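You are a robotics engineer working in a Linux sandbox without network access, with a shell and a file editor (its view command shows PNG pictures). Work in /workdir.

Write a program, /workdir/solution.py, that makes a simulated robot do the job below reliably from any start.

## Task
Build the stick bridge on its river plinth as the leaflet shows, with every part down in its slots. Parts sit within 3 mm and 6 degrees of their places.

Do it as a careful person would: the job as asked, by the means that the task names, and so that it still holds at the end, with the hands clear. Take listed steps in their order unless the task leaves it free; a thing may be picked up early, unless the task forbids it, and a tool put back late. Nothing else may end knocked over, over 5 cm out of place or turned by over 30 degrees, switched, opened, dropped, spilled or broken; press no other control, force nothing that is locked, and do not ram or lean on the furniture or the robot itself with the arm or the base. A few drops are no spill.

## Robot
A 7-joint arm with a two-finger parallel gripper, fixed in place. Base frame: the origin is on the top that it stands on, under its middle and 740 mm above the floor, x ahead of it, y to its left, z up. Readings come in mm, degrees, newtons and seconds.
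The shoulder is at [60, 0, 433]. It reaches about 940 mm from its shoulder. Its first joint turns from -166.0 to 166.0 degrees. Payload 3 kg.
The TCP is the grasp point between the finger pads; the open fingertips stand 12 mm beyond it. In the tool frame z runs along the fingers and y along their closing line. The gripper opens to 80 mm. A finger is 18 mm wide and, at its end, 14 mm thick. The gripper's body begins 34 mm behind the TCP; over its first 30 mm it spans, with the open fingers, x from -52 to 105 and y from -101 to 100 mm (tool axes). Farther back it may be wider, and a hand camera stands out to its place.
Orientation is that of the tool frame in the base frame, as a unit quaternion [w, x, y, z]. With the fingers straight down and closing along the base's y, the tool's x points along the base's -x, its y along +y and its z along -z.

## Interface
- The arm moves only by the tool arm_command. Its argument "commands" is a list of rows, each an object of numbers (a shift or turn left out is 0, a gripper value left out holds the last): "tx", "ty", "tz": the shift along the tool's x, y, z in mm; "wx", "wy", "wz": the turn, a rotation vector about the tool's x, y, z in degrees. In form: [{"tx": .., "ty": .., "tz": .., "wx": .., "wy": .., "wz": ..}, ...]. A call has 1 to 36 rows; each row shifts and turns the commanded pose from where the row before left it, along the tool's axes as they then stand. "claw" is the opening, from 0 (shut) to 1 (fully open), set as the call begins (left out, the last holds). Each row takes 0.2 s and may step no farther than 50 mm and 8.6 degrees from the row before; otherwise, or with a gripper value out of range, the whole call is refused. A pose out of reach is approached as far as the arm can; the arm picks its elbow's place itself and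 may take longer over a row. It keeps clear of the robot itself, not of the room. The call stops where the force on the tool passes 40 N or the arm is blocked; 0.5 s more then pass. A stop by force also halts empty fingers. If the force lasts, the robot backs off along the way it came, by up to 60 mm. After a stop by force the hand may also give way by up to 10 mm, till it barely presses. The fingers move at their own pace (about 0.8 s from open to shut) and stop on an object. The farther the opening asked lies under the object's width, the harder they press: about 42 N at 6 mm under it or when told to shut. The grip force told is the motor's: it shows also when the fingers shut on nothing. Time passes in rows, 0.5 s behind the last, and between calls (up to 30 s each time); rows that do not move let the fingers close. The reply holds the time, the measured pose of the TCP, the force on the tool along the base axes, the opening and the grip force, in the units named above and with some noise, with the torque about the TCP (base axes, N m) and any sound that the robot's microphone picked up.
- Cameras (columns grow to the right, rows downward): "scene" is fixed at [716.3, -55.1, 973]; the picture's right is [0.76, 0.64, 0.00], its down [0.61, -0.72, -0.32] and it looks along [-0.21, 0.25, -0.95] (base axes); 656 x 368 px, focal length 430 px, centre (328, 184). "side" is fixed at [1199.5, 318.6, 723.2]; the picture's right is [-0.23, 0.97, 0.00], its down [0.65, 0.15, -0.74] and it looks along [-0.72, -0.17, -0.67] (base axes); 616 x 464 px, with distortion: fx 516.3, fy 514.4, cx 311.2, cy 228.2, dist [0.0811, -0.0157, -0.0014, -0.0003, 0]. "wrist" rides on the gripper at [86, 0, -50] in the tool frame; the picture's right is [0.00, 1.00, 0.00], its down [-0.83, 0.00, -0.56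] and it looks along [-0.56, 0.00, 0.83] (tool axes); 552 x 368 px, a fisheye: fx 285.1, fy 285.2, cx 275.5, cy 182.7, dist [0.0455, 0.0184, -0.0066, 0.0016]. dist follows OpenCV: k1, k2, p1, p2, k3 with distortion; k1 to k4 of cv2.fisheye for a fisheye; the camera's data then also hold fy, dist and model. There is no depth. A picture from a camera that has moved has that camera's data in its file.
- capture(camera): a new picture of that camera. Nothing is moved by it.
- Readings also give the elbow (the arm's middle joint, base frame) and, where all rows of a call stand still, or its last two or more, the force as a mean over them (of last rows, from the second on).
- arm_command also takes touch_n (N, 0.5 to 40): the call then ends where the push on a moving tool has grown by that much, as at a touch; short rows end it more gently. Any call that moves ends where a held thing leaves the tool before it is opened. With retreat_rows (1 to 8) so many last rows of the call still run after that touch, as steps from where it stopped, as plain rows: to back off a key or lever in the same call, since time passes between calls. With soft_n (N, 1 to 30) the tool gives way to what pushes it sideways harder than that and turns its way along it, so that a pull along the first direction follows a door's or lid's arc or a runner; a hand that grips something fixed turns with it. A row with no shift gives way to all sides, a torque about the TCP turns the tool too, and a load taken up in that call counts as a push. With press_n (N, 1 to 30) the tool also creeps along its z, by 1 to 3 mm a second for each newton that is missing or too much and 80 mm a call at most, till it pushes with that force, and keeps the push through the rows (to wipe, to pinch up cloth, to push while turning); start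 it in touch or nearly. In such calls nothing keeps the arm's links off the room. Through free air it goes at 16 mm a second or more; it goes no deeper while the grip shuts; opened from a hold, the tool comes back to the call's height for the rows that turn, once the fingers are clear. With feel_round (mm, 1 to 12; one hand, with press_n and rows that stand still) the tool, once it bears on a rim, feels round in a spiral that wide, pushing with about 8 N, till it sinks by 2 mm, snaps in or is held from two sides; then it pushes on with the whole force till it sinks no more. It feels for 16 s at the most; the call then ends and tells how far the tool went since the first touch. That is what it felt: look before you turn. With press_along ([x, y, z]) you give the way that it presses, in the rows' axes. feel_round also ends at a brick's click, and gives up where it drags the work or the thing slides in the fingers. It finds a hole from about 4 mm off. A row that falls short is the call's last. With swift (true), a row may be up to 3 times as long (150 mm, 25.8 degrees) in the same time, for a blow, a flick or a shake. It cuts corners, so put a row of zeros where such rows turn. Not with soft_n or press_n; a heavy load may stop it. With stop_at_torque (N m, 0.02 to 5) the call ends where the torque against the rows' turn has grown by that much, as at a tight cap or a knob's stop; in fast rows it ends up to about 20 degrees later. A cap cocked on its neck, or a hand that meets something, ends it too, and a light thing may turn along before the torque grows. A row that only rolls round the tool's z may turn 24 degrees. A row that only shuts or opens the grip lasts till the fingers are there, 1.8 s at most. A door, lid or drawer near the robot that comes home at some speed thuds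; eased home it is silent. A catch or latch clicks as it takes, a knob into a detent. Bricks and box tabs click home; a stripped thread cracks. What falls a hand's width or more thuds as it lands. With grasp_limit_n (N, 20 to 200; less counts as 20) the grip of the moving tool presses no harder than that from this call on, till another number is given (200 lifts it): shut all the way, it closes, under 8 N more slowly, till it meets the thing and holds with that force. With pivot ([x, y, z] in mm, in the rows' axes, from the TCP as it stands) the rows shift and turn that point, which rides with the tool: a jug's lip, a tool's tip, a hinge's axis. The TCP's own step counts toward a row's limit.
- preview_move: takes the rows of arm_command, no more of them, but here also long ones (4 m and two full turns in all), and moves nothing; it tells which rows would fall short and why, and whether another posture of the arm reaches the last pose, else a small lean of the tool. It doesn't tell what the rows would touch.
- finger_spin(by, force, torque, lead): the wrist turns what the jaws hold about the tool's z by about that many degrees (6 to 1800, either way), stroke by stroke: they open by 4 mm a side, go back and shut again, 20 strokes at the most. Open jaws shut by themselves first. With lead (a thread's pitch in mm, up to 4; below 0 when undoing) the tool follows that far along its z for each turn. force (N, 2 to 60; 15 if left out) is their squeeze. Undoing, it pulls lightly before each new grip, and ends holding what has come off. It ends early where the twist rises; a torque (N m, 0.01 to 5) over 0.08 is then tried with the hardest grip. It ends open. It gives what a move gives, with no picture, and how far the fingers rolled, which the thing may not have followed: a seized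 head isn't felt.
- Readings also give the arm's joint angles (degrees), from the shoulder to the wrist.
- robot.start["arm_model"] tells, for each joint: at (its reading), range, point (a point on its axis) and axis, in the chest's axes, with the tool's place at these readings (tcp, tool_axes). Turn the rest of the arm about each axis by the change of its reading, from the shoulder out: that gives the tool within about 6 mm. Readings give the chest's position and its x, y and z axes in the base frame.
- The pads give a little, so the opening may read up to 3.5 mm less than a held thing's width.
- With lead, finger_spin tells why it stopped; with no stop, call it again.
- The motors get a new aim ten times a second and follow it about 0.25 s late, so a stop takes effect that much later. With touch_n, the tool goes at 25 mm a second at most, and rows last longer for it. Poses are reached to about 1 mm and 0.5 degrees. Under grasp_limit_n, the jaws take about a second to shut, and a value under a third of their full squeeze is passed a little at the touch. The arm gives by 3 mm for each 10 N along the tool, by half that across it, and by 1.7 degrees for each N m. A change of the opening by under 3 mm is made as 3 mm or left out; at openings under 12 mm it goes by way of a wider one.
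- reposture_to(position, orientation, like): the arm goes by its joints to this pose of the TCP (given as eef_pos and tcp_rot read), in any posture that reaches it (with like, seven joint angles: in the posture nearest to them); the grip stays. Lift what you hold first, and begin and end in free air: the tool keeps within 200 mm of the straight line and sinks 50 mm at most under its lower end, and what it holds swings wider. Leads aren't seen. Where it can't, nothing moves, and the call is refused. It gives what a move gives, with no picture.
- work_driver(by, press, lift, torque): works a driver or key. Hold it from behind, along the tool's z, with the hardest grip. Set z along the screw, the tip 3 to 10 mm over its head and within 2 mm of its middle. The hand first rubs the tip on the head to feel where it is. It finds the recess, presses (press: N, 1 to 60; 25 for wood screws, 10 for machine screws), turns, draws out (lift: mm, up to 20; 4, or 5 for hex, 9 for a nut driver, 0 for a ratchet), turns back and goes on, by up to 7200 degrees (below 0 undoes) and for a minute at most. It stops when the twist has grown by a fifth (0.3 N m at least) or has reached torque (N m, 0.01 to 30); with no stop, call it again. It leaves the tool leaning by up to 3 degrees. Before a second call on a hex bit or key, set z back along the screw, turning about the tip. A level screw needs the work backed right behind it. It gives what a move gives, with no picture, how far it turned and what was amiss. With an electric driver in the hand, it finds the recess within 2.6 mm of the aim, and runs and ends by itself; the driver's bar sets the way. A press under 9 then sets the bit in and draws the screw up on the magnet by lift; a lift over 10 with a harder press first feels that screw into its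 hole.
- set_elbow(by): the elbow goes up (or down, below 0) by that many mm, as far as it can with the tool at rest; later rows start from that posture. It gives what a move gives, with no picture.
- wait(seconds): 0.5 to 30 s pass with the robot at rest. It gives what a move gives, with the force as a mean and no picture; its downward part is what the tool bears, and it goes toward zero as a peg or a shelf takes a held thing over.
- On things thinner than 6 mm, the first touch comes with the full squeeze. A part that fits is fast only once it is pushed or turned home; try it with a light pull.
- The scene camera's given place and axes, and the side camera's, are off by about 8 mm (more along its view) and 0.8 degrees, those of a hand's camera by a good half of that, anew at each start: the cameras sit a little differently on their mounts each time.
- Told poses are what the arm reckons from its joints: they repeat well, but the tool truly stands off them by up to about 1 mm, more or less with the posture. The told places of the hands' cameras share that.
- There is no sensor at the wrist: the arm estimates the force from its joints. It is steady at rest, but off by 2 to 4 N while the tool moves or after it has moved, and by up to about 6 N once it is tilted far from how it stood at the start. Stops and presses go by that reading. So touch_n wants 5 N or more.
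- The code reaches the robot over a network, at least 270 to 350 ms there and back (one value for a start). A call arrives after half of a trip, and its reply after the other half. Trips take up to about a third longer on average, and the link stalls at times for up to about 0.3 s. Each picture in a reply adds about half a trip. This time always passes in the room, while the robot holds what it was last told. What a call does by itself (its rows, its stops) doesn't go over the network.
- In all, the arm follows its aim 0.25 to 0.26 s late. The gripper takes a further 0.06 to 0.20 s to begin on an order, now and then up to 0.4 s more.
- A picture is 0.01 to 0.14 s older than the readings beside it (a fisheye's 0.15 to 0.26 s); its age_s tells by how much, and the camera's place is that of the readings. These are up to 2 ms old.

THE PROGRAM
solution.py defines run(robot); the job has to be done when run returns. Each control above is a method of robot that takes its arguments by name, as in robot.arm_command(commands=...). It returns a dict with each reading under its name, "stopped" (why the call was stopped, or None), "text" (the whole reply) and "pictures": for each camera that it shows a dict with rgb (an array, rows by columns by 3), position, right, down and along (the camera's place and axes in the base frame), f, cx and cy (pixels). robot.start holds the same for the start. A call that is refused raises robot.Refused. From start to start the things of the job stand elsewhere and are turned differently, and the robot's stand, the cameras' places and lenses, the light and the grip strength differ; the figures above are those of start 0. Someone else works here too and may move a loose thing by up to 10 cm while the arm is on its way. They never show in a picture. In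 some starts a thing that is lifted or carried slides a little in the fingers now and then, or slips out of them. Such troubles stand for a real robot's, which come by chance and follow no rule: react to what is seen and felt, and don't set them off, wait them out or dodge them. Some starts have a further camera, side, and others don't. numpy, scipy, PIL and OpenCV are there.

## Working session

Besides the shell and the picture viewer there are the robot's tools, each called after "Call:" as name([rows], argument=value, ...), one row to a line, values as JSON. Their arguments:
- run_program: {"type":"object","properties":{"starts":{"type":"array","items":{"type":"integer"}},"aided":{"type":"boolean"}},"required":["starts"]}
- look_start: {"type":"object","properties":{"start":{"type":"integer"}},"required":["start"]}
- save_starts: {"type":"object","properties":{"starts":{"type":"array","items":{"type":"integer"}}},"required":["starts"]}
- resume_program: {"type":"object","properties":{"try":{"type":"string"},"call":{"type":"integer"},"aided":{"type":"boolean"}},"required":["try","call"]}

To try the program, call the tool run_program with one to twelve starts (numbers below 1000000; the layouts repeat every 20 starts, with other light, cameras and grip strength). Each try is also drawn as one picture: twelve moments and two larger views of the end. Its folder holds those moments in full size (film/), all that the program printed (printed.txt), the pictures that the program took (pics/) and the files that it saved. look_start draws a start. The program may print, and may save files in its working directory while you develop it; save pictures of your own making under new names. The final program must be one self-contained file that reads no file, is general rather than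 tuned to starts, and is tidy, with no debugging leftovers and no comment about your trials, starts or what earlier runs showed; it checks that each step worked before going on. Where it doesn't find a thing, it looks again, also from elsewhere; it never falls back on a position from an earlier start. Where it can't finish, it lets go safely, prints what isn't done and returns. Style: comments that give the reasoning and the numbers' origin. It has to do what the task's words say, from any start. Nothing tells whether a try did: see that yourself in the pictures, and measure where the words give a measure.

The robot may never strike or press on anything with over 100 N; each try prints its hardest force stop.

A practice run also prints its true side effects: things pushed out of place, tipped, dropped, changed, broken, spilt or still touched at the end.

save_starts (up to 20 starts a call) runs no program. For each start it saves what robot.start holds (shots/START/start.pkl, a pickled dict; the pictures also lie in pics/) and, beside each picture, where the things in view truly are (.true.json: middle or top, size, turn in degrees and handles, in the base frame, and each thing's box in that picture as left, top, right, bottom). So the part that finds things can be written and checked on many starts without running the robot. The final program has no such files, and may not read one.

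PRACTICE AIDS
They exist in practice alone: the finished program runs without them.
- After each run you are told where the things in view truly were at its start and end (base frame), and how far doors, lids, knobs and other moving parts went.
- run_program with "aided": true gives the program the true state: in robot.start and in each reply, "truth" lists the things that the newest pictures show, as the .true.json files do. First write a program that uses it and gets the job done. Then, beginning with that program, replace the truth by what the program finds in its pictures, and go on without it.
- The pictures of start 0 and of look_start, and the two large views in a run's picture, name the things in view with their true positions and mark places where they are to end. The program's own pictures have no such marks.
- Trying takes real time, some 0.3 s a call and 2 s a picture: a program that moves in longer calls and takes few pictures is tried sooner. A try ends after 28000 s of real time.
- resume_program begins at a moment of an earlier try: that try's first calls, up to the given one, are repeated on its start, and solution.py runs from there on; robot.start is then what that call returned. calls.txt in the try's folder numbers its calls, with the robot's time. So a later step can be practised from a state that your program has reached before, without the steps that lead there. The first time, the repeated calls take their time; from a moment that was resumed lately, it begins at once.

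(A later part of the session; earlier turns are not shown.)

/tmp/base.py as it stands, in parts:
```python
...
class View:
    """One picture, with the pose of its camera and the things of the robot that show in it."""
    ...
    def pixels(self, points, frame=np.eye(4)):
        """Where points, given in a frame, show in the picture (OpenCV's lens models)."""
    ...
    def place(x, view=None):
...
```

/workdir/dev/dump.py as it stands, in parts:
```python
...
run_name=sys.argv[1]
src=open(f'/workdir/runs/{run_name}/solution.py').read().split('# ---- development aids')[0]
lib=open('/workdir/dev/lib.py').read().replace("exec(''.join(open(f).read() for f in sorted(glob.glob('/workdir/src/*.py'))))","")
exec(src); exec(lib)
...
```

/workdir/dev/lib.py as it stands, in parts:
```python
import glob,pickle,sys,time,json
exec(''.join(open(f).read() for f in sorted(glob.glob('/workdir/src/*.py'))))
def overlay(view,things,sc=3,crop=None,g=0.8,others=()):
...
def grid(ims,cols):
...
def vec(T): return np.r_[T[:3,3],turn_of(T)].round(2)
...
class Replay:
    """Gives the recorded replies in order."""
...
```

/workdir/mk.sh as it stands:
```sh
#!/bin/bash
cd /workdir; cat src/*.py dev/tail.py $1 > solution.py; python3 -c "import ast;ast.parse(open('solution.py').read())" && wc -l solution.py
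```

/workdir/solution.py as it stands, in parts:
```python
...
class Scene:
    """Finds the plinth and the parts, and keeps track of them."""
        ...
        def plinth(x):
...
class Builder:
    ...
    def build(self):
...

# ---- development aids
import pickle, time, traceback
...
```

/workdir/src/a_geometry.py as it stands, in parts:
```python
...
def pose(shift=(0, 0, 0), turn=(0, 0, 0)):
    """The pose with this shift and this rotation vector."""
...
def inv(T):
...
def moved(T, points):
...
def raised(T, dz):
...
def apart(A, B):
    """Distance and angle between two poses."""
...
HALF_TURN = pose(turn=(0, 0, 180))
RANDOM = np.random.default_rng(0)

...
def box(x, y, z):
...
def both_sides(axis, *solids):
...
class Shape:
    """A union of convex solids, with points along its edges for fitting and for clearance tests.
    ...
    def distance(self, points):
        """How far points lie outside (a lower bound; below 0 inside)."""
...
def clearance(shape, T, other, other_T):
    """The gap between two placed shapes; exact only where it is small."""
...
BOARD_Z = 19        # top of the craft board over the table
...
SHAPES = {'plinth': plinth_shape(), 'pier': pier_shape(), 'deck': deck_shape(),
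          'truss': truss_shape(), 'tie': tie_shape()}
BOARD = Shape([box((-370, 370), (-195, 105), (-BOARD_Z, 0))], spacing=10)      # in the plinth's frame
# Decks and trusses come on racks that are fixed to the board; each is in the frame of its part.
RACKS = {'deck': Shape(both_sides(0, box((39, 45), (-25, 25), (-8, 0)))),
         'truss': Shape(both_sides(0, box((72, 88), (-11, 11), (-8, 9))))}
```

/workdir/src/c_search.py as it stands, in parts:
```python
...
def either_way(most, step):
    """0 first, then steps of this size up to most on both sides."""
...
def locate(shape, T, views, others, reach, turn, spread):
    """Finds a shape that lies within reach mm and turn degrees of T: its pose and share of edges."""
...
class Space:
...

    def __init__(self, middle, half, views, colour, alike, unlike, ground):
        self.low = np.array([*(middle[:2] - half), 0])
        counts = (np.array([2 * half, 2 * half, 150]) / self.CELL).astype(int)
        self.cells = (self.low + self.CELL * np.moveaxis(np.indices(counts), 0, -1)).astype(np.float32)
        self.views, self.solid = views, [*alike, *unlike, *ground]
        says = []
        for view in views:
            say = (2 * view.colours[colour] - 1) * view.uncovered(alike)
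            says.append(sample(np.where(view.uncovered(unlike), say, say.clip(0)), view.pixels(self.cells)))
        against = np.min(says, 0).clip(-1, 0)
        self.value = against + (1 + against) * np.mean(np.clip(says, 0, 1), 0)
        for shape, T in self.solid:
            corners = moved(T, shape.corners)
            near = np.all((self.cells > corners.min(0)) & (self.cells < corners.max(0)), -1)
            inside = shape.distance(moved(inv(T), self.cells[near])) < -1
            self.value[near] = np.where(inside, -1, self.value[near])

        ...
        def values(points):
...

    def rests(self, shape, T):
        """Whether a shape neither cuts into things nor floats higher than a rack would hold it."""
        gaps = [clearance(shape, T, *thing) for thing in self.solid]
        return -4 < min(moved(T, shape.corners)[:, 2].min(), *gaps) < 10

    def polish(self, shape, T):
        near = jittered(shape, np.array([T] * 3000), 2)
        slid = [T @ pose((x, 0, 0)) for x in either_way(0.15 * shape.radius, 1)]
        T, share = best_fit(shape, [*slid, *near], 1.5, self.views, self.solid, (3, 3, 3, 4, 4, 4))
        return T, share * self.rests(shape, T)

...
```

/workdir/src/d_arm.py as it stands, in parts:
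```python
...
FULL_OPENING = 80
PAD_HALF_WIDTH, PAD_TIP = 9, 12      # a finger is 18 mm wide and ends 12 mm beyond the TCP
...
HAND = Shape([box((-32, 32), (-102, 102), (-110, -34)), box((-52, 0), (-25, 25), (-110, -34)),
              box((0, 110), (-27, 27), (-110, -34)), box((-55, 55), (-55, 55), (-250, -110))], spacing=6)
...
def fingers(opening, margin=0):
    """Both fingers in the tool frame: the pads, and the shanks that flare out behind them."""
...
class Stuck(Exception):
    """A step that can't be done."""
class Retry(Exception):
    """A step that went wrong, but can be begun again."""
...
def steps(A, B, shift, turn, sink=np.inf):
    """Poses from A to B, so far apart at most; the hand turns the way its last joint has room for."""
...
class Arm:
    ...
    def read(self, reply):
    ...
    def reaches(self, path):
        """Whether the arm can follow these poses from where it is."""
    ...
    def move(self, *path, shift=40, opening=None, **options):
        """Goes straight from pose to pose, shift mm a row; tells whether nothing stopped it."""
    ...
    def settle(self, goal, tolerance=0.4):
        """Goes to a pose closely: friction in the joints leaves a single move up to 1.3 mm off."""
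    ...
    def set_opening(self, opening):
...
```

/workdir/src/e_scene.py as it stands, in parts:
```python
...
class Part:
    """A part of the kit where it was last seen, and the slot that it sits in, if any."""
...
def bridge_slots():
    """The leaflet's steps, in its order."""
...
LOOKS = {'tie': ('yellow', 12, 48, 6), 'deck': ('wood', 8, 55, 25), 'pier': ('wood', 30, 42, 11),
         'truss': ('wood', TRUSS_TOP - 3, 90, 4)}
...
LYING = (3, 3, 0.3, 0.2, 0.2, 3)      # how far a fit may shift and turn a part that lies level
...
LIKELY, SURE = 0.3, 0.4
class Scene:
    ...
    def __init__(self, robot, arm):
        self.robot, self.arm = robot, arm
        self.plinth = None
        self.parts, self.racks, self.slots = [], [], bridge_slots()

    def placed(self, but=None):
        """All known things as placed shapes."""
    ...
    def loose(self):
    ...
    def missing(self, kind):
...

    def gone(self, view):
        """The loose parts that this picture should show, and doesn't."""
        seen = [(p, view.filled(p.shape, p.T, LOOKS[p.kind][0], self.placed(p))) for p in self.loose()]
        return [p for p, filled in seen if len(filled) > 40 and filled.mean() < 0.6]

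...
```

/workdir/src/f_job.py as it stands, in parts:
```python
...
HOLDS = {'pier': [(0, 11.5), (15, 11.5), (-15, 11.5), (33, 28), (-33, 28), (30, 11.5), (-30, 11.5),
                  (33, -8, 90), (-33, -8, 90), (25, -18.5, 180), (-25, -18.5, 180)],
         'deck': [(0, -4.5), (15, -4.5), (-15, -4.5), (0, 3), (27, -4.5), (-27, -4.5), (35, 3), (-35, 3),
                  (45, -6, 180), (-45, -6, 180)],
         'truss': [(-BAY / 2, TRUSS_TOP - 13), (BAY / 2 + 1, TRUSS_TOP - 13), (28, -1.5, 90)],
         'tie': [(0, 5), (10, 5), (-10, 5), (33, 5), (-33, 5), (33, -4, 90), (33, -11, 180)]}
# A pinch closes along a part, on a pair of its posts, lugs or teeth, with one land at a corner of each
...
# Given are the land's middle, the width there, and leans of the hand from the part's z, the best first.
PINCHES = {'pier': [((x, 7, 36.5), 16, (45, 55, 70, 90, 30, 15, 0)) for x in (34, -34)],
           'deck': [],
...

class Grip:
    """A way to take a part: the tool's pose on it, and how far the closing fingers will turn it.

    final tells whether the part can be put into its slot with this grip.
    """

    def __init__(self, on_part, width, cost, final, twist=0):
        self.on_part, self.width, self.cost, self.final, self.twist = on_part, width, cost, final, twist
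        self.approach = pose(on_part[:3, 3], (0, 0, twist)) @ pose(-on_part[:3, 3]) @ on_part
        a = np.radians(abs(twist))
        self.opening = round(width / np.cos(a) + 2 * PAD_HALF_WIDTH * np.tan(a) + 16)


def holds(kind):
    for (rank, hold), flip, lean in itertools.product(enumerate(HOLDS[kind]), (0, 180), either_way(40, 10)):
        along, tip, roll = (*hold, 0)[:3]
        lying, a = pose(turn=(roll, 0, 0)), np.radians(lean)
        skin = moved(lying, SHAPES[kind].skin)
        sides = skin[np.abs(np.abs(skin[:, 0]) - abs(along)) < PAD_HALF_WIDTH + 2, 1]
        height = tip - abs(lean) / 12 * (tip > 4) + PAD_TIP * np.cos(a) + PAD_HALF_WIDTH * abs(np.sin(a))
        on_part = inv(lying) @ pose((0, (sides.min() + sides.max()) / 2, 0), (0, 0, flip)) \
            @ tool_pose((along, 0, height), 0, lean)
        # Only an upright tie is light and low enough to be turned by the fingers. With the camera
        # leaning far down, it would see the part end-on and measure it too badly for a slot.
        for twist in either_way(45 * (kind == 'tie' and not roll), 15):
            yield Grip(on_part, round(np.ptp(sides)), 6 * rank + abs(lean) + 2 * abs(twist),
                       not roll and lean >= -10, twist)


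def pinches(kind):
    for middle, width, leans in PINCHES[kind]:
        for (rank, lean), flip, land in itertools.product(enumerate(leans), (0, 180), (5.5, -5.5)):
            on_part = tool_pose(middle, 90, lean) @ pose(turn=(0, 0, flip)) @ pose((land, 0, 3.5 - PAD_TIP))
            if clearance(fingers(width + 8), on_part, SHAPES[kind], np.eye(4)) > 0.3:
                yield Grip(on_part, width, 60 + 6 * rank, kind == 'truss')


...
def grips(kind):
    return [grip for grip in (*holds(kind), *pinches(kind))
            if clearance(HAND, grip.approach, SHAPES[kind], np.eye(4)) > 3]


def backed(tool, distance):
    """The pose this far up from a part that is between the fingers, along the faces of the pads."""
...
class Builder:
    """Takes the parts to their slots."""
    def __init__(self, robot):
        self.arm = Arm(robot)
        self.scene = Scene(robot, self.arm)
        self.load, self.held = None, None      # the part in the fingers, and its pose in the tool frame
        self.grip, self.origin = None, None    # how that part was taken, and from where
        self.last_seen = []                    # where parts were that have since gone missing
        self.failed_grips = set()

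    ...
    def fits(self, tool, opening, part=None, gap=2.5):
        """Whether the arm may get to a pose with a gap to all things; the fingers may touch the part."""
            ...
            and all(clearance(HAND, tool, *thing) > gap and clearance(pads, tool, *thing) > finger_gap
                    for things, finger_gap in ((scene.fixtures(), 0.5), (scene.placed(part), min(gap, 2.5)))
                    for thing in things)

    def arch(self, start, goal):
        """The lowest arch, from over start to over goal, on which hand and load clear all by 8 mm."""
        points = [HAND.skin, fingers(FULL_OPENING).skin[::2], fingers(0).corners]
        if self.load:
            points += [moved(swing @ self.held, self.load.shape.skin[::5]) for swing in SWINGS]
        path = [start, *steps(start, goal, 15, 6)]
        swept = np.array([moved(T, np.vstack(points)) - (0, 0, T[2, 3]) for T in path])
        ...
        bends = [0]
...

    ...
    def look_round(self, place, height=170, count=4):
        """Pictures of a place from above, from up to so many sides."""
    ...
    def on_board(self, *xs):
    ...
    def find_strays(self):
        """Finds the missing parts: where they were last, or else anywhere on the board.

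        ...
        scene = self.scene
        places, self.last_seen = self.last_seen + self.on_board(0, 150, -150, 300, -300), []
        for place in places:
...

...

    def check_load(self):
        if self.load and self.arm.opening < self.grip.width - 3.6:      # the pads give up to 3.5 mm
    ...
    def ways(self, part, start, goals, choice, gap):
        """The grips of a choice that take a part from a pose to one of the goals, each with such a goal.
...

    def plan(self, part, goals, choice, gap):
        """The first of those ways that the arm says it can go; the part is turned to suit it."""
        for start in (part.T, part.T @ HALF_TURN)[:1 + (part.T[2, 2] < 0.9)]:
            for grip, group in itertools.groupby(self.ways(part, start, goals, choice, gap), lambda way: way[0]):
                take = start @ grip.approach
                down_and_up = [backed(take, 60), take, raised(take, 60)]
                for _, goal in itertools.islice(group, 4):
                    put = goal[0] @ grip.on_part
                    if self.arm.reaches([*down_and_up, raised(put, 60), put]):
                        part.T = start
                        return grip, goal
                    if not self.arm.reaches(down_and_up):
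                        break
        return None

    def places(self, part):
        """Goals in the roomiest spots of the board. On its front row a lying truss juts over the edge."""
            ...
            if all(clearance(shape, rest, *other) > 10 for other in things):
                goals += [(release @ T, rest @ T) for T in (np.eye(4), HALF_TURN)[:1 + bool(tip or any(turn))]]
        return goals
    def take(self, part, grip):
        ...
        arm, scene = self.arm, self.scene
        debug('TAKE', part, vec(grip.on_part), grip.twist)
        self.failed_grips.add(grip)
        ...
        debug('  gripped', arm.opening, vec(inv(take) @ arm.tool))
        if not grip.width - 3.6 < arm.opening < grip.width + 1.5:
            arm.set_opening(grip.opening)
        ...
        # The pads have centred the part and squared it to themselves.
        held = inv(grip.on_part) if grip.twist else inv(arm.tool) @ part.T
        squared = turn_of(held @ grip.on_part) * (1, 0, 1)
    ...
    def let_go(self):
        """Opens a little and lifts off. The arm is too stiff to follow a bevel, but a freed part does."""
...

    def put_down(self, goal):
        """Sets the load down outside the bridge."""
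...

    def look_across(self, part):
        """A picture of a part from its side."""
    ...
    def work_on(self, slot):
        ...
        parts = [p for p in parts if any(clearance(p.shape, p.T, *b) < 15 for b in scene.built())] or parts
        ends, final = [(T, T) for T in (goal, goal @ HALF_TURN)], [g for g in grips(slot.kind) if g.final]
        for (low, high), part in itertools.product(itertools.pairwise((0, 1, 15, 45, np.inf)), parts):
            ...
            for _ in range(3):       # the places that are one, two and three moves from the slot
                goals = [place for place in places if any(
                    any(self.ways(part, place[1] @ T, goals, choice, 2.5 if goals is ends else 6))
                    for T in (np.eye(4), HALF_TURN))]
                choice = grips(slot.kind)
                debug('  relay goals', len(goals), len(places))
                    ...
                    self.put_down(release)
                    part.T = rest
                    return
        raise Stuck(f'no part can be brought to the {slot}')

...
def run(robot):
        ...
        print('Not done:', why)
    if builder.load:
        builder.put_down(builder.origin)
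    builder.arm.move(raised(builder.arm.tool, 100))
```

```bash
cd /workdir; python3 - <<'E'
def sub(f,a,b,n=1):
    s=open(f).read(); assert a in s,(f,a); open(f,'w').write(s.replace(a,b,n))
f='src/f_job.py'
sub(f,"(28, -1.5, 90)","(30, -1.5, 90)")
sub(f,"""        for twist in either_way(45 * (kind == 'tie' and not roll), 15):
            yield Grip(on_part, round(np.ptp(sides)), 6 * rank + abs(lean) + 2 * abs(twist),
                       not roll and lean >= -10, twist)
""","""        for twist in either_way(45 * (kind == 'tie' and not roll), 15):
            for same in EQUALS if roll == 90 else EQUALS[:1]:
                yield Grip(same @ on_part, round(np.ptp(sides)), 6 * rank + abs(lean) + 2 * abs(twist),
                           not roll and lean >= -10, twist)
""")
sub(f,"(33, -4, 90), (33, -11, 180)]","(33, -4, 90), (-33, -4, 90), (33, -11, 180)]")
sub(f,"yield Grip(on_part, width, 60 + 6 * rank, kind == 'truss')","yield from (Grip(same @ on_part, width, 60 + 6 * rank, kind == 'truss') for same in EQUALS)")
s=open(f).read()
a=s.index('    def plan('); b=s.index('    def places(')
s=s[:a]+'''    def plan(self, part, goals, choice, gap):
        """The first of those ways that the arm says it can go."""
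        for grip, group in itertools.groupby(self.ways(part, part.T, goals, choice, gap), lambda way: way[0]):
            take = part.T @ grip.approach
            down_and_up = [backed(take, 60), take, raised(take, 60)]
            for _, goal in itertools.islice(group, 4):
                put = goal[0] @ grip.on_part
                if self.arm.reaches([*down_and_up, raised(put, 60), put]):
                    return grip, goal
                if not self.arm.reaches(down_and_up):
                    break
        return None

'''+s[b:]
open(f,'w').write(s)
sub(f,"goals += [(release @ T, rest @ T) for T in (np.eye(4), HALF_TURN)[:1 + bool(tip or any(turn))]]","goals += [(release @ same, rest @ same) for same in EQUALS]")
sub(f,"""                goals = [place for place in places if any(
                    any(self.ways(part, place[1] @ T, goals, choice, 2.5 if goals is ends else 6))
                    for T in (np.eye(4), HALF_TURN))]
""","""                gap = 2.5 if goals is ends else 6
                goals = [place for place in places if any(self.ways(part, place[1], goals, choice, gap))]
""")
sub(f,"ends, final = [(T, T) for T in (goal, goal @ HALF_TURN)]","ends, final = [(goal @ same,) * 2 for same in EQUALS]")
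sub('src/a_geometry.py',"RANDOM = np","EQUALS = np.eye(4), HALF_TURN       # the turns that leave a part looking the same\nRANDOM = np")
E
cat > dev/drop.py <<'E'


# ---- practice harness: lets parts fall on the way, to exercise the recovery
DROPS = dict(pier=3, deck=1, truss=0, tie=0); CANT = 0.7
_travel = Builder.travel
_rng = None
def travel(self, goal, opening=None):
    global _rng
    if _rng is None: _rng = np.random.default_rng(int(abs(self.arm.mount[0, 3]) * 1e4))
    p = self.load
    if p and DROPS[p.kind] and self.grip.final and getattr(self, '_fresh', 0) != sum(bool(s.part) for s in self.scene.slots) + 1:
        self._fresh = sum(bool(s.part) for s in self.scene.slots) + 1
        DROPS[p.kind] -= 1
        up, *over = self.arch(self.arm.tool, goal)
        self.arm.move(up)
        path, T = [], up
        for g in over:
            path += steps(T, g, 40, 8.4); T = g
        k = int(_rng.integers(0, len(path)))
        if _rng.random() < CANT and p.kind in ('pier',):
            T = raised(path[k], 15) @ pose(turn=(_rng.choice((-1, 1)) * 33, 0, 0))
            if self.fits(T, 40, p): path = path[:k] + [raised(path[k], 15), T]; k += 2
        if k: self.arm.move(*path[:k])
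        self.arm.move(*(path[k:k + 3] or [self.arm.tool]), opening=self.grip.width + 25)
        self.arm.move(raised(self.arm.tool, 40))
        self.arm.set_opening(0)
        self.check_load()
    return _travel(self, goal, opening)
Builder.travel = travel
_work = Builder.work_on
def work_on(self, slot):
    if not any(DROPS.values()) and slot.kind not in KINDS: raise Stuck('harness done')
    return _work(self, slot)
KINDS = [k for k in DROPS if DROPS[k]]
Builder.work_on = work_on
E
cd dev; python3 t10.py; cd ..; ./mk.sh dev/drop.py
```

```text
pier 220 48 [16, 22, 40]
deck 152 0 [50]
truss 82 36 [6, 24, 62]
tie 690 24 [12, 13, 22]
  relay goals 148 240
  relay goals 238 240
take [-34.    15.5   42.    69.28  69.28 -69.28] 16 tilt 1.0
RELAY [-34.    15.5   42.    69.28  69.28 -69.28] [-120.01 -145.     11.02   -0.06  127.28  127.23]
14.1 s
take [ 33.   0.  40.   0. 180.   0.] 22 tilt 0.0
insert
1569 solution.py
```

Call:
run_program(starts=[66,61,62,69])

```text
start 66: the program ran to its end; ended at 484 s after 271 calls; force stops 0; side effects: none; picture: runs/023_start66/film.png
truly, at the start (base frame, mm): bridge pier middle [400.0, -241.0, 39.0], turned 90.0 degrees; bridge pier middle [520.0, -241.0, 39.0], turned 90.0 degrees; bridge pier middle [640.0, -241.0, 39.0], turned 90.0 degrees; road deck middle [738.0, -228.0, 31.0], turned 90.0 degrees; road deck middle [738.0, -84.0, 31.0], turned 90.0 degrees; side truss middle [305.0, -151.0, 57.0], turned 90.0 degrees; side truss middle [240.0, -151.0, 57.0], turned 90.0 degrees; cross tie middle [812.0, -221.0, 26.0], turned 0.0 degrees; cross tie middle [812.0, -91.0, 26.0], turned 0.0 degrees; cross tie middle [862.0, -156.0, 26.0], turned 0.0 degrees; river plinth middle [520.0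, -111.0, 25.0], turned 0.0 degrees; red craft board middle [520.0, -156.0, 18.0], turned 0.0 degrees
truly, at the end (base frame, mm): bridge pier middle [634.0, -111.0, 43.0], turned -180.0 degrees; bridge pier middle [407.0, -112.0, 43.0], turned -180.0 degrees; bridge pier middle [520.0, -111.0, 43.0], turned -180.0 degrees; road deck middle [738.0, -228.0, 31.0], turned 90.0 degrees; road deck middle [713.0, -86.0, 28.0], turned 82.0 degrees; side truss middle [305.0, -151.0, 57.0], turned 90.0 degrees; side truss middle [240.0, -151.0, 57.0], turned 90.0 degrees; cross tie middle [812.0, -221.0, 26.0], turned 0.0 degrees; cross tie middle [812.0, -91.0, 26.0], turned 0.0 degrees; cross tie middle [862.0, -156.0, 26.0], turned 0.0 degrees; river plinth middle [520.0, -111.0, 25.0], turned 0.0 degrees; red craft board middle [520.0, -156.0, 18.0], turned 0.0 degrees; stick bridge leaflet middle [562.0, 194.0, 133.0], turned 7.0 degrees
[36] RETRY the pier at (390, -200, 150) slipped out of the fingers
[49] HUNT pier [-119.    -87.66   10.67   90.09    9.89    9.89] 0.83
[59] SLIDE pier [ 0.57  0.12 -0.07 -0.15 -3.93 -0.05] 0.88
[72] RETRY moved: pier at (640, -241, 18)
[85] HUNT pier [ 36.66 -89.21  -0.34   0.36  -0.57 177.9 ] 0.70
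[109] RETRY the pier at (542, -124, 134) slipped out of the fingers
[122] HUNT pier [  20.46  -12.85   10.52    0.22   -0.35 -102.12] 0.80
[163] RELAY [-34.     9.12  46.4  100.84 100.84 -41.77] [  -5.93 -121.58    3.71   18.09   10.41   59.37]
[178] HUNT pier [ -19.06 -117.56   -0.53    0.02   -0.42   56.38] 0.71
[189] RETRY the pier at (624, -132, 123) slipped out of the fingers
[202] HUNT pier [ -19.58 -117.44    0.15    0.02    0.35   57.85] 0.70
[244] RETRY the deck at (668, -90, 131) slipped out of the fingers
[257] HUNT deck [194.12  25.08   5.13   8.51  -9.02 -97.53] 0.71
Not done: no part can be brought to the deck at (-57, 0, 34) of the plinth
calls 271 pictures 69 previews 57 t [484.2] cpu 98

start 61: the program ran to its end; ended at 355 s after 181 calls; force stops 0; side effects: none; picture: runs/023_start61/film.png
truly, at the start (base frame, mm): bridge pier middle [466.0, 453.0, 39.0], turned -45.0 degrees; bridge pier middle [381.0, 368.0, 39.0], turned -45.0 degrees; bridge pier middle [296.0, 283.0, 39.0], turned -45.0 degrees; road deck middle [236.0, 205.0, 31.0], turned -45.0 degrees; road deck middle [338.0, 103.0, 31.0], turned -45.0 degrees; side truss middle [597.0, 457.0, 57.0], turned -45.0 degrees; side truss middle [643.0, 503.0, 57.0], turned -45.0 degrees; cross tie middle [189.0, 148.0, 26.0], turned -135.0 degrees; cross tie middle [281.0, 56.0, 26.0], turned -135.0 degrees; cross tie middle [199.0, 66.0, 26.0], turned -135.0 degrees
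truly, at the end (base frame, mm): bridge pier middle [554.0, 357.0, 43.0], turned 45.0 degrees; bridge pier middle [473.0, 276.0, 43.0], turned 45.0 degrees; bridge pier middle [323.0, 201.0, 36.0], turned -145.0 degrees; road deck middle [236.0, 205.0, 31.0], turned -45.0 degrees; road deck middle [338.0, 103.0, 31.0], turned -45.0 degrees; side truss middle [597.0, 457.0, 57.0], turned -45.0 degrees; side truss middle [643.0, 503.0, 57.0], turned -45.0 degrees; cross tie middle [189.0, 148.0, 26.0], turned -135.0 degrees; cross tie middle [281.0, 56.0, 26.0], turned -135.0 degrees; cross tie middle [199.0, 66.0, 26.0], turned -135.0 degrees; river plinth middle [473.0, 276.0, 25.0], turned -135.0 degrees; red craft board middle [441.0, 308.0, 18.0], turned -135.0 degrees; stick bridge leaflet middle [761.0, 169.0, 133.0], turned -132.0 degrees
[40] RETRY the pier at (532, 395, 151) slipped out of the fingers
[53] HUNT pier [-150.52  -64.29   20.56  -21.5   123.5  -102.77] 0.82
[60] RELAY [ 34.   -10.81  45.88 -94.15  94.15  49.01] [-126.84 -170.      3.7   -15.69   15.7   -89.  ]
[97] RETRY the pier at (474, 276, 121) slipped out of the fingers
[110] HUNT pier [  -1.28  -18.     10.29   -0.05   -0.02 -102.14] 0.80
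[154] RETRY the pier at (354, 214, 118) slipped out of the fingers
[167] HUNT pier [141.09 -49.84  23.93 -77.5   92.73 -64.46] 0.79
Not done: no part can be brought to the pier at (114, 0, 4) of the plinth
calls 181 pictures 41 previews 34 t [354.9] cpu 93

start 62: the program ran to its end; ended at 590 s after 319 calls; force stops 0; side effects: none; picture: runs/023_start62/film.png
truly, at the start (base frame, mm): bridge pier middle [489.0, 77.0, 39.0], turned 135.0 degrees; bridge pier middle [573.0, 162.0, 39.0], turned 135.0 degrees; bridge pier middle [658.0, 247.0, 39.0], turned 135.0 degrees; road deck middle [718.0, 325.0, 31.0], turned 135.0 degrees; road deck middle [617.0, 427.0, 31.0], turned 135.0 degrees; side truss middle [358.0, 74.0, 57.0], turned 135.0 degrees; side truss middle [312.0, 28.0, 57.0], turned 135.0 degrees; cross tie middle [766.0, 383.0, 26.0], turned 45.0 degrees; cross tie middle [674.0, 475.0, 26.0], turned 45.0 degrees; cross tie middle [755.0, 464.0, 26.0], turned 45.0 degrees; red craft board middle [513.0, 222.0, 18.0], turned 45.0 degrees; river plinth middle [481.0, 254.0, 25.0], turned 45.0 degrees
truly, at the end (base frame, mm): bridge pier middle [402.0, 174.0, 43.0], turned -135.0 degrees; bridge pier middle [563.0, 335.0, 43.0], turned -135.0 degrees; bridge pier middle [483.0, 254.0, 43.0], turned -135.0 degrees; road deck middle [523.0, 295.0, 57.0], turned 45.0 degrees; road deck middle [442.0, 214.0, 57.0], turned 45.0 degrees; side truss middle [358.0, 74.0, 57.0], turned 135.0 degrees; side truss middle [312.0, 28.0, 57.0], turned 135.0 degrees; cross tie middle [766.0, 383.0, 26.0], turned 45.0 degrees; cross tie middle [674.0, 475.0, 26.0], turned 45.0 degrees; cross tie middle [755.0, 464.0, 26.0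], turned 45.0 degrees; river plinth middle [482.0, 254.0, 25.0], turned 45.0 degrees; red craft board middle [513.0, 222.0, 18.0], turned 45.0 degrees; stick bridge leaflet middle [324.0, 446.0, 133.0], turned 46.0 degrees
[37] RETRY the pier at (433, 130, 129) slipped out of the fingers
[50] HUNT pier [-104.83 -129.08    0.01    0.12   -0.05    0.87] 0.74
[59] RETRY the pier at (467, 108, 90) slipped out of the fingers
[72] HUNT pier [-107.74 -112.32   -0.02    0.2    -0.09   13.75] 0.70
[106] RETRY the pier at (553, 193, 141) slipped out of the fingers
[119] HUNT pier [  20.7  -112.89   10.7    87.56   25.61   25.63] 0.86
[157] RELAY [-34.     9.12  46.4  100.84 100.84 -41.77] [  -5.92 -166.58    3.73   18.15   10.55   59.35]
[178] RETRY the pier at (572, 195, 119) slipped out of the fingers
[191] HUNT pier [  18.68 -109.49   13.79  -70.39  -49.27   50.24] 0.86
[210] RELAY [ -34.     -9.12   46.4  -100.84  100.84   41.77] [   0.   -131.84    3.71  -20.02    0.08    0.01]
[252] RETRY the deck at (442, 213, 129) slipped out of the fingers
[265] HUNT deck [ -44.99    0.23   29.54   26.45   11.18 -173.8 ] 0.73
[309] SLIDE deck [-0.25  0.76  4.44 -0.01  0.09  0.21] 0.74
Not done: harness done
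calls 319 pictures 71 previews 52 t [590.1] cpu 86

start 69: the program ran to its end; ended at 232 s after 116 calls; force stops 0; side effects: none; picture: runs/023_start69/film.png
truly, at the start (base frame, mm): bridge pier middle [391.0, 300.0, 39.0], turned 180.0 degrees; bridge pier middle [391.0, 420.0, 39.0], turned 180.0 degrees; bridge pier middle [391.0, 540.0, 39.0], turned 180.0 degrees; road deck middle [378.0, 638.0, 31.0], turned 180.0 degrees; road deck middle [234.0, 638.0, 31.0], turned 180.0 degrees; side truss middle [301.0, 205.0, 57.0], turned 180.0 degrees; side truss middle [301.0, 140.0, 57.0], turned 180.0 degrees; cross tie middle [371.0, 712.0, 26.0], turned 90.0 degrees; cross tie middle [241.0, 712.0, 26.0], turned 90.0 degrees; cross tie middle [306.0, 762.0, 26.0], turned 90.0 degrees; stick bridge leaflet middle [-5.0, 470.0, 133.0], turned 83.0 degrees; river plinth middle [261.0, 420.0, 25.0], turned 90.0 degrees; red craft board middle [306.0, 420.0, 18.0], turned 90.0 degrees
truly, at the end (base frame, mm): bridge pier middle [337.0, 384.0, 38.0], turned 0.0 degrees; bridge pier middle [393.0, 420.0, 39.0], turned -176.0 degrees; bridge pier middle [391.0, 540.0, 39.0], turned 180.0 degrees; road deck middle [378.0, 638.0, 31.0], turned 180.0 degrees; road deck middle [234.0, 638.0, 31.0], turned 180.0 degrees; side truss middle [301.0, 205.0, 57.0], turned 180.0 degrees; side truss middle [301.0, 140.0, 57.0], turned 180.0 degrees; cross tie middle [371.0, 712.0, 26.0], turned 90.0 degrees; cross tie middle [241.0, 712.0, 26.0], turned 90.0 degrees; cross tie middle [306.0, 762.0, 26.0], turned 90.0 degrees; river plinth middle [261.0, 420.0, 25.0], turned 90.0 degrees; red craft board middle [306.0, 420.0, 18.0],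 turned 90.0 degrees
[36] RETRY the pier at (313, 320, 151) slipped out of the fingers
[49] HUNT pier [-41.71 -78.63  -1.09 -14.56  10.61 -71.58] 0.00
[62] HUNT pier [-46.71 -78.79   1.33 -22.04  24.1  -60.33] 0.00
[75] HUNT pier [ 102.18 -197.6    59.32    3.76   -1.15    0.68] 0.00
[88] HUNT pier [-21.73 -70.22   7.4  -20.14 -52.78 103.92] 0.00
[101] HUNT pier [ 265.82 -198.78   47.89   -6.24    5.37    0.54] 0.00
[115] HUNT pier [-176.42 -203.     51.81   -8.26    1.65   -1.33] 0.00
Not done: a pier was not found
calls 116 pictures 32 previews 33 t [231.7] cpu 76
```

```bash
cd /workdir/dev; grep -E "^\[(49|62)\]" ../runs/023_start69/debug.txt; sed -n '/^\[163\]/,/^\[203\]/p' ../runs/023_start66/debug.txt | cut -c1-120 | grep -v " hunt\|regist"; python3 -c "
from lib import *
def cut(run,n,sc=2):
    R=Replay(run); out=[]
    for i,C,th in R.kept:
        if i in n:
            p=list(R.log[i-1][2]['pictures'].values())[0]; v=View(p,C); k,T=th[-1]
            u=np.clip(v.pixels(moved(T,SHAPES[k].middle)).astype(int),(100,80),(452,288))
            out.append(overlay(v,[(SHAPES[k],T)],sc,(u[0]-100,u[0]+100,u[1]-80,u[1]+80)))
    return out
ims=cut('023_start69',range(37,50))+cut('023_start61',range(155,168))+cut('023_start66',range(245,258))
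cv2.imwrite('/workdir/pics/a.png',grid(ims,4))"
```

```text
[49]    hunt (0, 0, 0) [340.81 378.23  18.02 -16.68  -2.64  17.21] 0.00
[49]    hunt (90, 0, 0) [ 347.5   365.98   35.69   15.77 -108.11 -111.26] 0.00
[49]    hunt (-90, 0, 0) [347.48 365.97  35.7  -86.63 -12.63  26.61] 0.00
[49]    hunt (180, 0, 0) [ 343.5   377.06   54.31 -153.19  -40.26    9.49] 0.00
[49]    hunt (0, 90, 0) [457.6  270.43 112.    90.39  64.3  -36.88] 0.00
[49] HUNT pier [-41.71 -78.63  -1.09 -14.56  10.61 -71.58] 0.00
[62]    hunt (0, 0, 0) [340.92 373.23  20.44 -31.35   1.45  26.85] 0.00
[62]    hunt (90, 0, 0) [ 347.    365.49   35.26   14.84 -107.1  -111.9 ] 0.00
[62]    hunt (-90, 0, 0) [347.01 365.48  35.26 -85.78 -11.89  26.93] 0.00
[62]    hunt (180, 0, 0) [ 341.35  383.43   50.85   39.56 -168.32   25.58] 0.00
[62]    hunt (0, 90, 0) [454.63 390.28 115.3   83.97  63.62 -45.26] 0.00
[62] HUNT pier [-46.71 -78.79   1.33 -22.04  24.1  -60.33] 0.00
[163]   gripped 15.50 [-0.19 -0.07  0.36  0.13 -0.55  0.21]
[163] RELAY [-34.     9.12  46.4  100.84 100.84 -41.77] [  -5.93 -121.58    3.71   18.09   10.41   59.37]
[165]      ! arm_command stopped in row 16: the held thing left the tool; the command  [0.8, -1.4, 0.7]
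[178] HUNT pier [ -19.06 -117.56   -0.53    0.02   -0.42   56.38] 0.71
[179] TAKE pier at (500, -229, 19) [  0.    0.   23.5   0.  180.    0. ] 0
[181]   close look [-0.07  0.53  0.15  0.07  0.02  0.28] 0.88
[184]   gripped 21.70 [ 0.42 -0.33 -0.41 -0.04  0.06  0.  ]
[185]      ! arm_command stopped in row 2: the held thing left the tool; the commande  [1.0, -0.9, -1.3]
[189] RETRY the pier at (624, -132, 123) slipped out of the fingers
[202] HUNT pier [ -19.58 -117.44    0.15    0.02    0.35   57.85] 0.70
[215]   inspected pier at (-114, 0, 4) of the plinth [ 0.05  0.08 -0.03  0.23 -0.08 -0.03] 0.74
[215]   inspected pier at (0, 0, 4) of the plinth [ 0.01 -0.04 -0.12 -0.03  0.14 -0.18] 0.80
[216] TAKE pier at (500, -229, 19) [  0.    0.   23.5   0.  180.    0. ] 0
[218]   close look [ 0.24  0.72 -0.37  0.01 -0.2  -0.48] 0.86
[221]   gripped 21.70 [-0.1   0.23 -0.74  0.09 -0.07 -0.06]
[225]   in hand pier [-0.01  0.16 -0.21  0.19 -0.18  0.06] 0.95
[227]   pushed to [ 0.58 -0.12 -0.15  0.15  0.01  0.08] [-0.5 -0.1  5. ]
[228]   in hand pier [-0.03  0.02 -0.13 -0.04 -0.23  0.01] 0.96
[228]   seat [ 0.31 -0.36 -0.24] [ 0.65 -0.03  0.33]
[233]   placed pier at (114, 0, 4) of the plinth [-0.09 -0.39 -0.39 -0.08 -0.06 -0.03] -0.32 0.86
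[233]    level [-0.22 -0.31 -0.06 -0.    0.   -0.01] 0.85
[234] TAKE deck at (738, -84, 26) [  0.    0.    7.5   0.  180.    0. ] 0
[236]   close look [ 0.78  0.41  0.91 -0.02  0.17 -0.13] 0.83
[239]   gripped 50.00 [-0.55  0.3   0.03  0.08 -0.37  0.04]
[244] RETRY the deck at (668, -90, 131) slipped out of the fingers
[257] HUNT deck [194.12  25.08   5.13   8.51  -9.02 -97.53] 0.71
[270]   inspected pier at (-114, 0, 4) of the plinth [ 0.05  0.09 -0.    0.24 -0.12 -0.01] 0.76
[270]   inspected pier at (0, 0, 4) of the plinth [-0.02 -0.02 -0.1  -0.06  0.1  -0.16] 0.79
[270]   inspected pier at (114, 0, 4) of the plinth [ 0.   -0.04 -0.04 -0.15 -0.05 -0.04] 0.71
[270]   relay goals 194 248
[270]   relay goals 248 248
[270]   relay goals 248 248
```

View /workdir/pics/a.png

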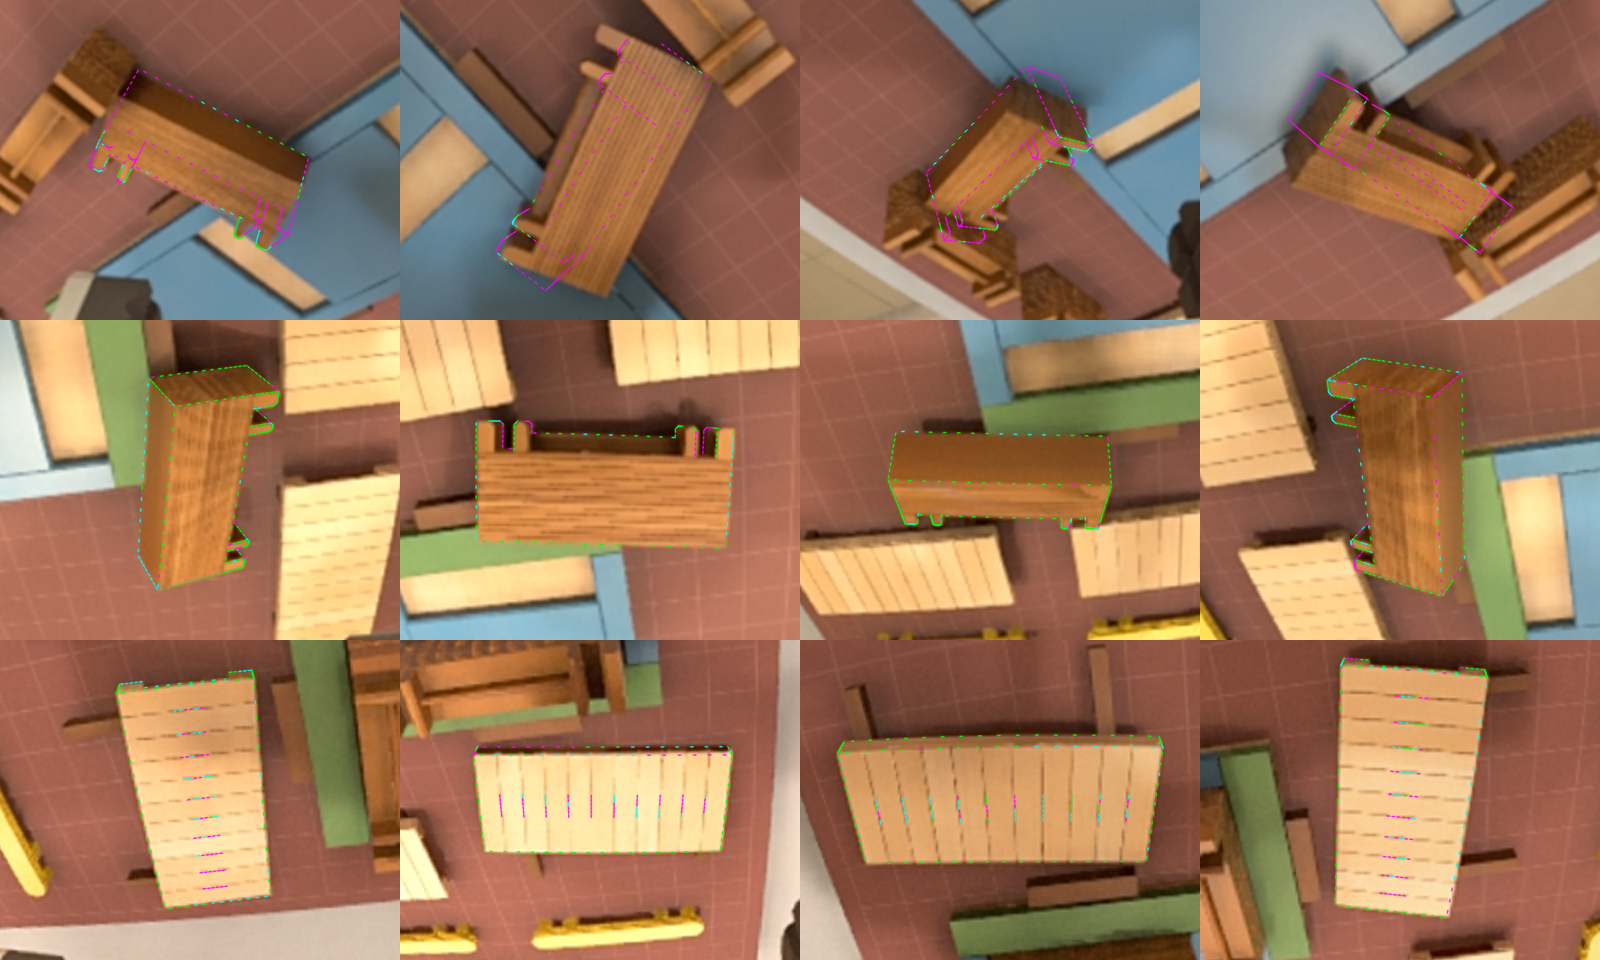

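```bash
cd /workdir; cat > dev/snap.py <<'E'
"""Replays a run with its own source up to its end; saves the scene and the last sets of views for offline work."""
import sys,pickle,numpy as np
run_name=sys.argv[1]
full=open(f'/workdir/runs/{run_name}/solution.py').read()
src=full.split('# ---- development aids')[0]
lib=open('/workdir/dev/lib.py').read().replace("exec(''.join(open(f).read() for f in sorted(glob.glob('/workdir/src/*.py'))))","")
exec(src); exec(lib)
def debug(*a): pass
if '# ---- practice harness' in full: exec('#'+full.split('# ---- practice harness')[1])
R=Replay(run_name,int(sys.argv[2]) if len(sys.argv)>2 else 10**9)
B=Builder(R)
def state():
    sc=B.scene
    return dict(plinth=sc.plinth.copy(),parts=[(p.kind,p.T.copy(),sc.slots.index(p.slot) if p.slot else None) for p in sc.parts],
        racks=[(next(k for k in RACKS if RACKS[k] is s),T) for s,T in sc.racks],tool=B.arm.tool.copy(),mount=B.arm.mount)
old=Scene.hunt
def hunt(self,kind,place,views):
    c=state(); c.update(kind=kind,place=place,views=[(v.picture,v.camera,v.tool) for v in views])
    r=old(self,kind,place,views); c['found']=self.parts[-1].T if r else None
    pickle.dump(c,open(f'/workdir/cases/h_{run_name}_{R.i}.pkl','wb')); return r
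Scene.hunt=hunt
try: B.build()
except (End,Stuck) as e: print('END',repr(e),R.i)
pickle.dump(state(),open(f'/workdir/cases/s_{run_name}.pkl','wb'))
E
cd dev; (python3 snap.py 023_start61; python3 snap.py 023_start69 50) & (python3 snap.py 023_start66; python3 snap.py 023_start62); wait; ls ../cases | grep -E "^(h|s)_" | tr '\n' ' '
```

```text
END Stuck('no part can be brought to the pier at (114, 0, 4) of the plinth') 180
END Stuck('no part can be brought to the deck at (-57, 0, 34) of the plinth') 270
END End() 50
END Stuck('harness done') 318
h_023_start61_110.pkl h_023_start61_167.pkl h_023_start61_53.pkl h_023_start62_119.pkl h_023_start62_191.pkl h_023_start62_265.pkl h_023_start62_50.pkl h_023_start62_72.pkl h_023_start66_122.pkl h_023_start66_178.pkl h_023_start66_202.pkl h_023_start66_257.pkl h_023_start66_49.pkl h_023_start66_85.pkl h_023_start69_49.pkl s_023_start61.pkl s_023_start62.pkl s_023_start66.pkl s_023_start69.pkl 
```

```bash
cd /workdir; python3 - <<'E'
def sub(f,a,b,n=1):
    s=open(f).read(); assert a in s,(f,a); open(f,'w').write(s.replace(a,b,n))
def between_(f,a,b,new):
    s=open(f).read(); i=s.index(a); j=s.index(b,i); open(f,'w').write(s[:i]+new+s[j:])
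f='src/a_geometry.py'
sub(f,"BOARD = Shape([box((-370, 370), (-195, 105), (-BOARD_Z, 0))], spacing=10)      # in the plinth's frame\n",
"""# The board, with the four cleats that hold the plinth, in the plinth's frame.
BOARD = Shape([box((-370, 370), (-195, 105), (-BOARD_Z, 0)), *both_sides(0, box((146, 154), (-22, 22), (0, 6))),
               *both_sides(1, box((-22, 22), (56, 64), (0, 6)))], spacing=10)
""")
f='src/c_search.py'
sub(f,"def __init__(self, middle, half, views, colour, alike, unlike, ground):","def __init__(self, middle, half, views, colour, alike, unlike, firm):")
sub(f,"self.views, self.solid = views, [*alike, *unlike, *ground]","self.views, self.solid = views, [*alike, *unlike, *firm]")
sub(f,"self.views, self.solid = views, [*alike, *unlike, *firm]","self.views, self.firm, self.solid = views, firm, [*alike, *unlike, *firm]")
between_(f,"    def rests(","    def polish(",'''    def rests(self, shape, T):
        """Whether a shape neither cuts into what is firm nor floats."""
        def gap(things):
            return min(moved(T, shape.corners)[:, 2].min(), *(clearance(shape, T, *thing) for thing in things))

        return gap(self.firm) > -4 and gap(self.solid) < 5

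''')
f='src/e_scene.py'
sub(f,"""    def gone(self, view):""","""    def refresh(self, place, views):
        \"\"\"Measures the loose parts near a place anew, for a falling part may have knocked them.\"\"\"
        for part in self.loose():
            if part.shape.distance(moved(inv(part.T), np.array([[*place[:2], part.T[2, 3]]])))[0] < 120:
                T, share = locate(part.shape, part.T, views, self.placed(part), 6, 8, LYING)
                debug('  refreshed', part, vec(inv(part.T) @ T), share)
                part.T = T
                if share < LIKELY:
                    self.forget([part])

    def forget(self, parts):
        for part in parts:
            self.parts.remove(part)
            self.last_seen.append(part.T[:3, 3])
            if part.slot:
                part.slot.part = None

    def gone(self, view):""")
sub(f,"""[], [], bridge_slots()
""","""[], [], bridge_slots()
        self.last_seen = []       # where parts were that have since gone missing
""")
f='src/f_job.py'
sub(f,"        self.last_seen = []                    # where parts were that have since gone missing\n","")
between_(f,"        places, self.last_seen = ","    def check_load(",'''        elsewhere = self.on_board(0, 150, -150, 300, -300)
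        while any(map(scene.missing, LOOKS)):
            if not scene.last_seen and not elsewhere:
                raise Stuck('not found: ' + ', '.join(filter(scene.missing, LOOKS)))
            place = (scene.last_seen or elsewhere).pop(0)
            if views := self.look_round(place):
                scene.refresh(place, views)
                for kind in LOOKS:
                    while scene.missing(kind) and scene.hunt(kind, place, views):
                        pass
        scene.last_seen = []

    def lose(self, parts, why):
        self.scene.forget(parts)
        raise Retry(why)

''')
between_(f,"class Grip:","def holds(",'''class Grip:
    """A way to take a part: the tool's pose on it, and whether the part can go into its slot so.

    The open fingers may come twisted or canted against the part, which they square as they close.
    """

    def __init__(self, on_part, width, cost, final, twist=0, cant=0):
        self.on_part, self.width, self.final = on_part, width, final and not cant
        self.cost = cost + 2 * abs(twist) + 4 * abs(cant)
        a = np.radians(abs(twist) + abs(cant))
        self.opening = round(width / np.cos(a) + (30 if cant else 2 * PAD_HALF_WIDTH) * np.tan(a) + 12)
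        # Canted, the hand goes so much deeper that the higher finger still has its hold.
        canted = pose((0, 0, 4 + width / 2 * np.sin(a) * bool(cant)), (cant, 0, 0)) @ pose((0, 0, -4))
        self.approach = pose(on_part[:3, 3], (0, 0, twist)) @ pose(-on_part[:3, 3]) @ on_part @ canted


''')
between_(f,"        for twist in either_way(45","def pinches(",'''        twists = either_way(45 * (kind == 'tie' and not roll), 15)
        for same in EQUALS if roll == 90 else EQUALS[:1]:
            for twist, cant in [*((a, 0) for a in twists), *((0, a) for a in (12, -12, 24, -24))]:
                yield Grip(same @ on_part, round(np.ptp(sides)), 6 * rank + abs(lean),
                           not roll and lean >= -10, twist, cant)


''')
sub(f,"            if clearance(HAND, grip.approach, SHAPES[kind], np.eye(4)) > 3]","            if grip.opening <= FULL_OPENING and clearance(HAND, grip.approach, SHAPES[kind], np.eye(4)) > 3]")
sub(f,"(45, 55, 70, 90, 30, 15, 0)","(45, 55, 70, 90, 30, 15, 0, 110)")
sub(f,"(scene.placed(part), min(gap, 2.5))","(scene.placed(part), 1.5)")
sub(f,"if not grip.width - 3.6 < arm.opening < grip.width + 1.5:","if not grip.width - 3.6 < arm.opening < (grip.width + 1.5 if grip.final else grip.opening - 8):")
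sub(f,"held = inv(grip.on_part) if grip.twist else inv(arm.tool) @ part.T","held = inv(arm.tool) @ part.T if np.allclose(grip.approach, grip.on_part) else inv(grip.on_part)")
sub(f,"debug('TAKE', part, vec(grip.on_part), grip.twist)","debug('TAKE', part, vec(grip.on_part), vec(inv(grip.on_part) @ grip.approach)[3:])")
between_(f,"    def put_down(","    def look_across(",'''    def set_down(self, height):
        """Lowers the tool to a height, or till the load touches something, and lets go."""
        self.arm.move(raised(self.arm.tool, height - self.arm.tool[2, 3]), shift=3, touch_n=8)
        self.load.T = self.arm.tool @ self.held
        self.let_go()

    def put_down(self, goal):
        put = goal @ inv(self.held)
        self.travel(raised(put, 25))
        self.arm.settle(raised(put, 15))
        self.set_down(put[2, 3])

    def put_back(self):
        """Returns a load to where it was taken, or else sets it down on what is below."""
        with contextlib.suppress(Retry):
            if self.load:
                self.put_down(self.origin)
        if self.load:
            self.set_down(0)

''')
sub(f,"""                    part.T = rest
                    return
""","""                    return scene.forget([part] if max(apart(release, rest)) > 1 else [])
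""")
sub(f,"""                if self.load:
                    self.put_down(self.origin)
                self.find_strays()""","""                self.put_back()
                self.find_strays()""")
sub(f,"""    if builder.load:
        builder.put_down(builder.origin)
""","""    builder.put_back()
""")
E
cat > dev/t10.py <<'E'
from lib import *
class Fake:
    def __init__(s): s.start=Replay('022_start66').start
    def preview_move(s,**k): return {'text':''}
class Halt(Exception): pass
def load(case):
    B=Builder(Fake()); sc=B.scene; c=pickle.load(open(f'/workdir/cases/{case}.pkl','rb'))
    sc.plinth,B.arm.tool=c['plinth'],c['tool']
    for k,T,s in c['parts']:
        p=Part(k,T); sc.parts.append(p)
        if s is not None: p.slot=sc.slots[s]; p.slot.part=p
    sc.racks=[(RACKS[k],T) for k,T in c['racks']]
    def take(part,grip): print('take',part,vec(grip.on_part),vec(inv(grip.on_part)@grip.approach)[3:],grip.width,'tilt',np.degrees(np.arccos(-(part.T@grip.approach)[2,2])).round())
    B.take=take; B.put_down=lambda T:None
    def insert(part,grip,slot,goal): take(part,grip); print('insert')
    B.insert=insert
    if 'views' in c: c['views']=[View(p,C,t,[(fingers(80,1),t)]) for p,C,t in c['views']]
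    return B,c
if __name__=='__main__':
    t=time.time()
    for k in HOLDS: print(k,len(grips(k)),end=' ')
    print(time.time()-t)
    for n in sys.argv[1:]:
        B,c=load(n); sc=B.scene; t=time.time()
        if 'views' in c: sc.refresh(c['place'],c['views']); sc.hunt(c['kind'],c['place'],c['views'])
        try: B.work_on(next(s for s in sc.slots if not s.part))
        except Stuck as e: print(e)
        print(round(time.time()-t,1),'s')
E
cd dev; python3 t10.py s_023_start61 s_023_start66 h_023_start69_49
```

```text
pier 792 deck 612 truss 174 tie 1306 0.7473978996276855
  relay goals 348 576
take pier at (338, 211, 43) [ 34.   -15.5   42.   -69.28 -69.28 -69.28] [-0.  0.  0.] 16 tilt 20.0
RELAY [ 34.   -15.5   42.   -69.28 -69.28 -69.28] [ 114.08 -128.42    3.7   -18.12   10.48  -59.36]
2.0 s
  relay goals 194 248
take deck at (713, -86, 24) [ -35.    0.   15. -180.    0.    0.] [-12.   0.   0.] 50 tilt 1.0
RELAY [ -35.    0.   15. -180.    0.    0.] [   0.   -170.     -0.04    0.06   -0.04 -120.  ]
1.9 s
  refreshed pier at (393, 420, 19) [ 0.55 -3.34 -0.81 -0.08  0.07  3.46] 0.65
  refreshed truss at (301, 205, 27) [ 0.06 -0.43 -0.37 -0.03 -0.29  0.02] 0.53
   hunt (0, 0, 0) [340.02 375.64  17.7  -27.6    1.85  26.07] 0.00
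   hunt (90, 0, 0) [ 347.46  365.98   35.63   15.7  -108.01 -111.31] 0.79
   hunt (-90, 0, 0) [347.47 365.99  35.63 -86.53 -12.59  26.68] 0.79
   hunt (180, 0, 0) [ 342.9   378.52   47.61 -164.    -45.95   15.63] 0.00
   hunt (0, 90, 0) [461.09 258.15 104.74  70.73  36.43 -60.45] 0.00
HUNT pier [-53.88 -85.43  16.53 -71.82  53.18 -44.71] 0.79
  relay goals 144 240
take pier at (347, 366, 36) [-34.   -10.81  45.88 -94.15  94.15  49.01] [-0. -0. -0.] 16 tilt 32.0
RELAY [-34.   -10.81  45.88 -94.15  94.15  49.01] [ 60.   -86.85   3.54 -19.91   0.05   0.01]
13.4 s
```

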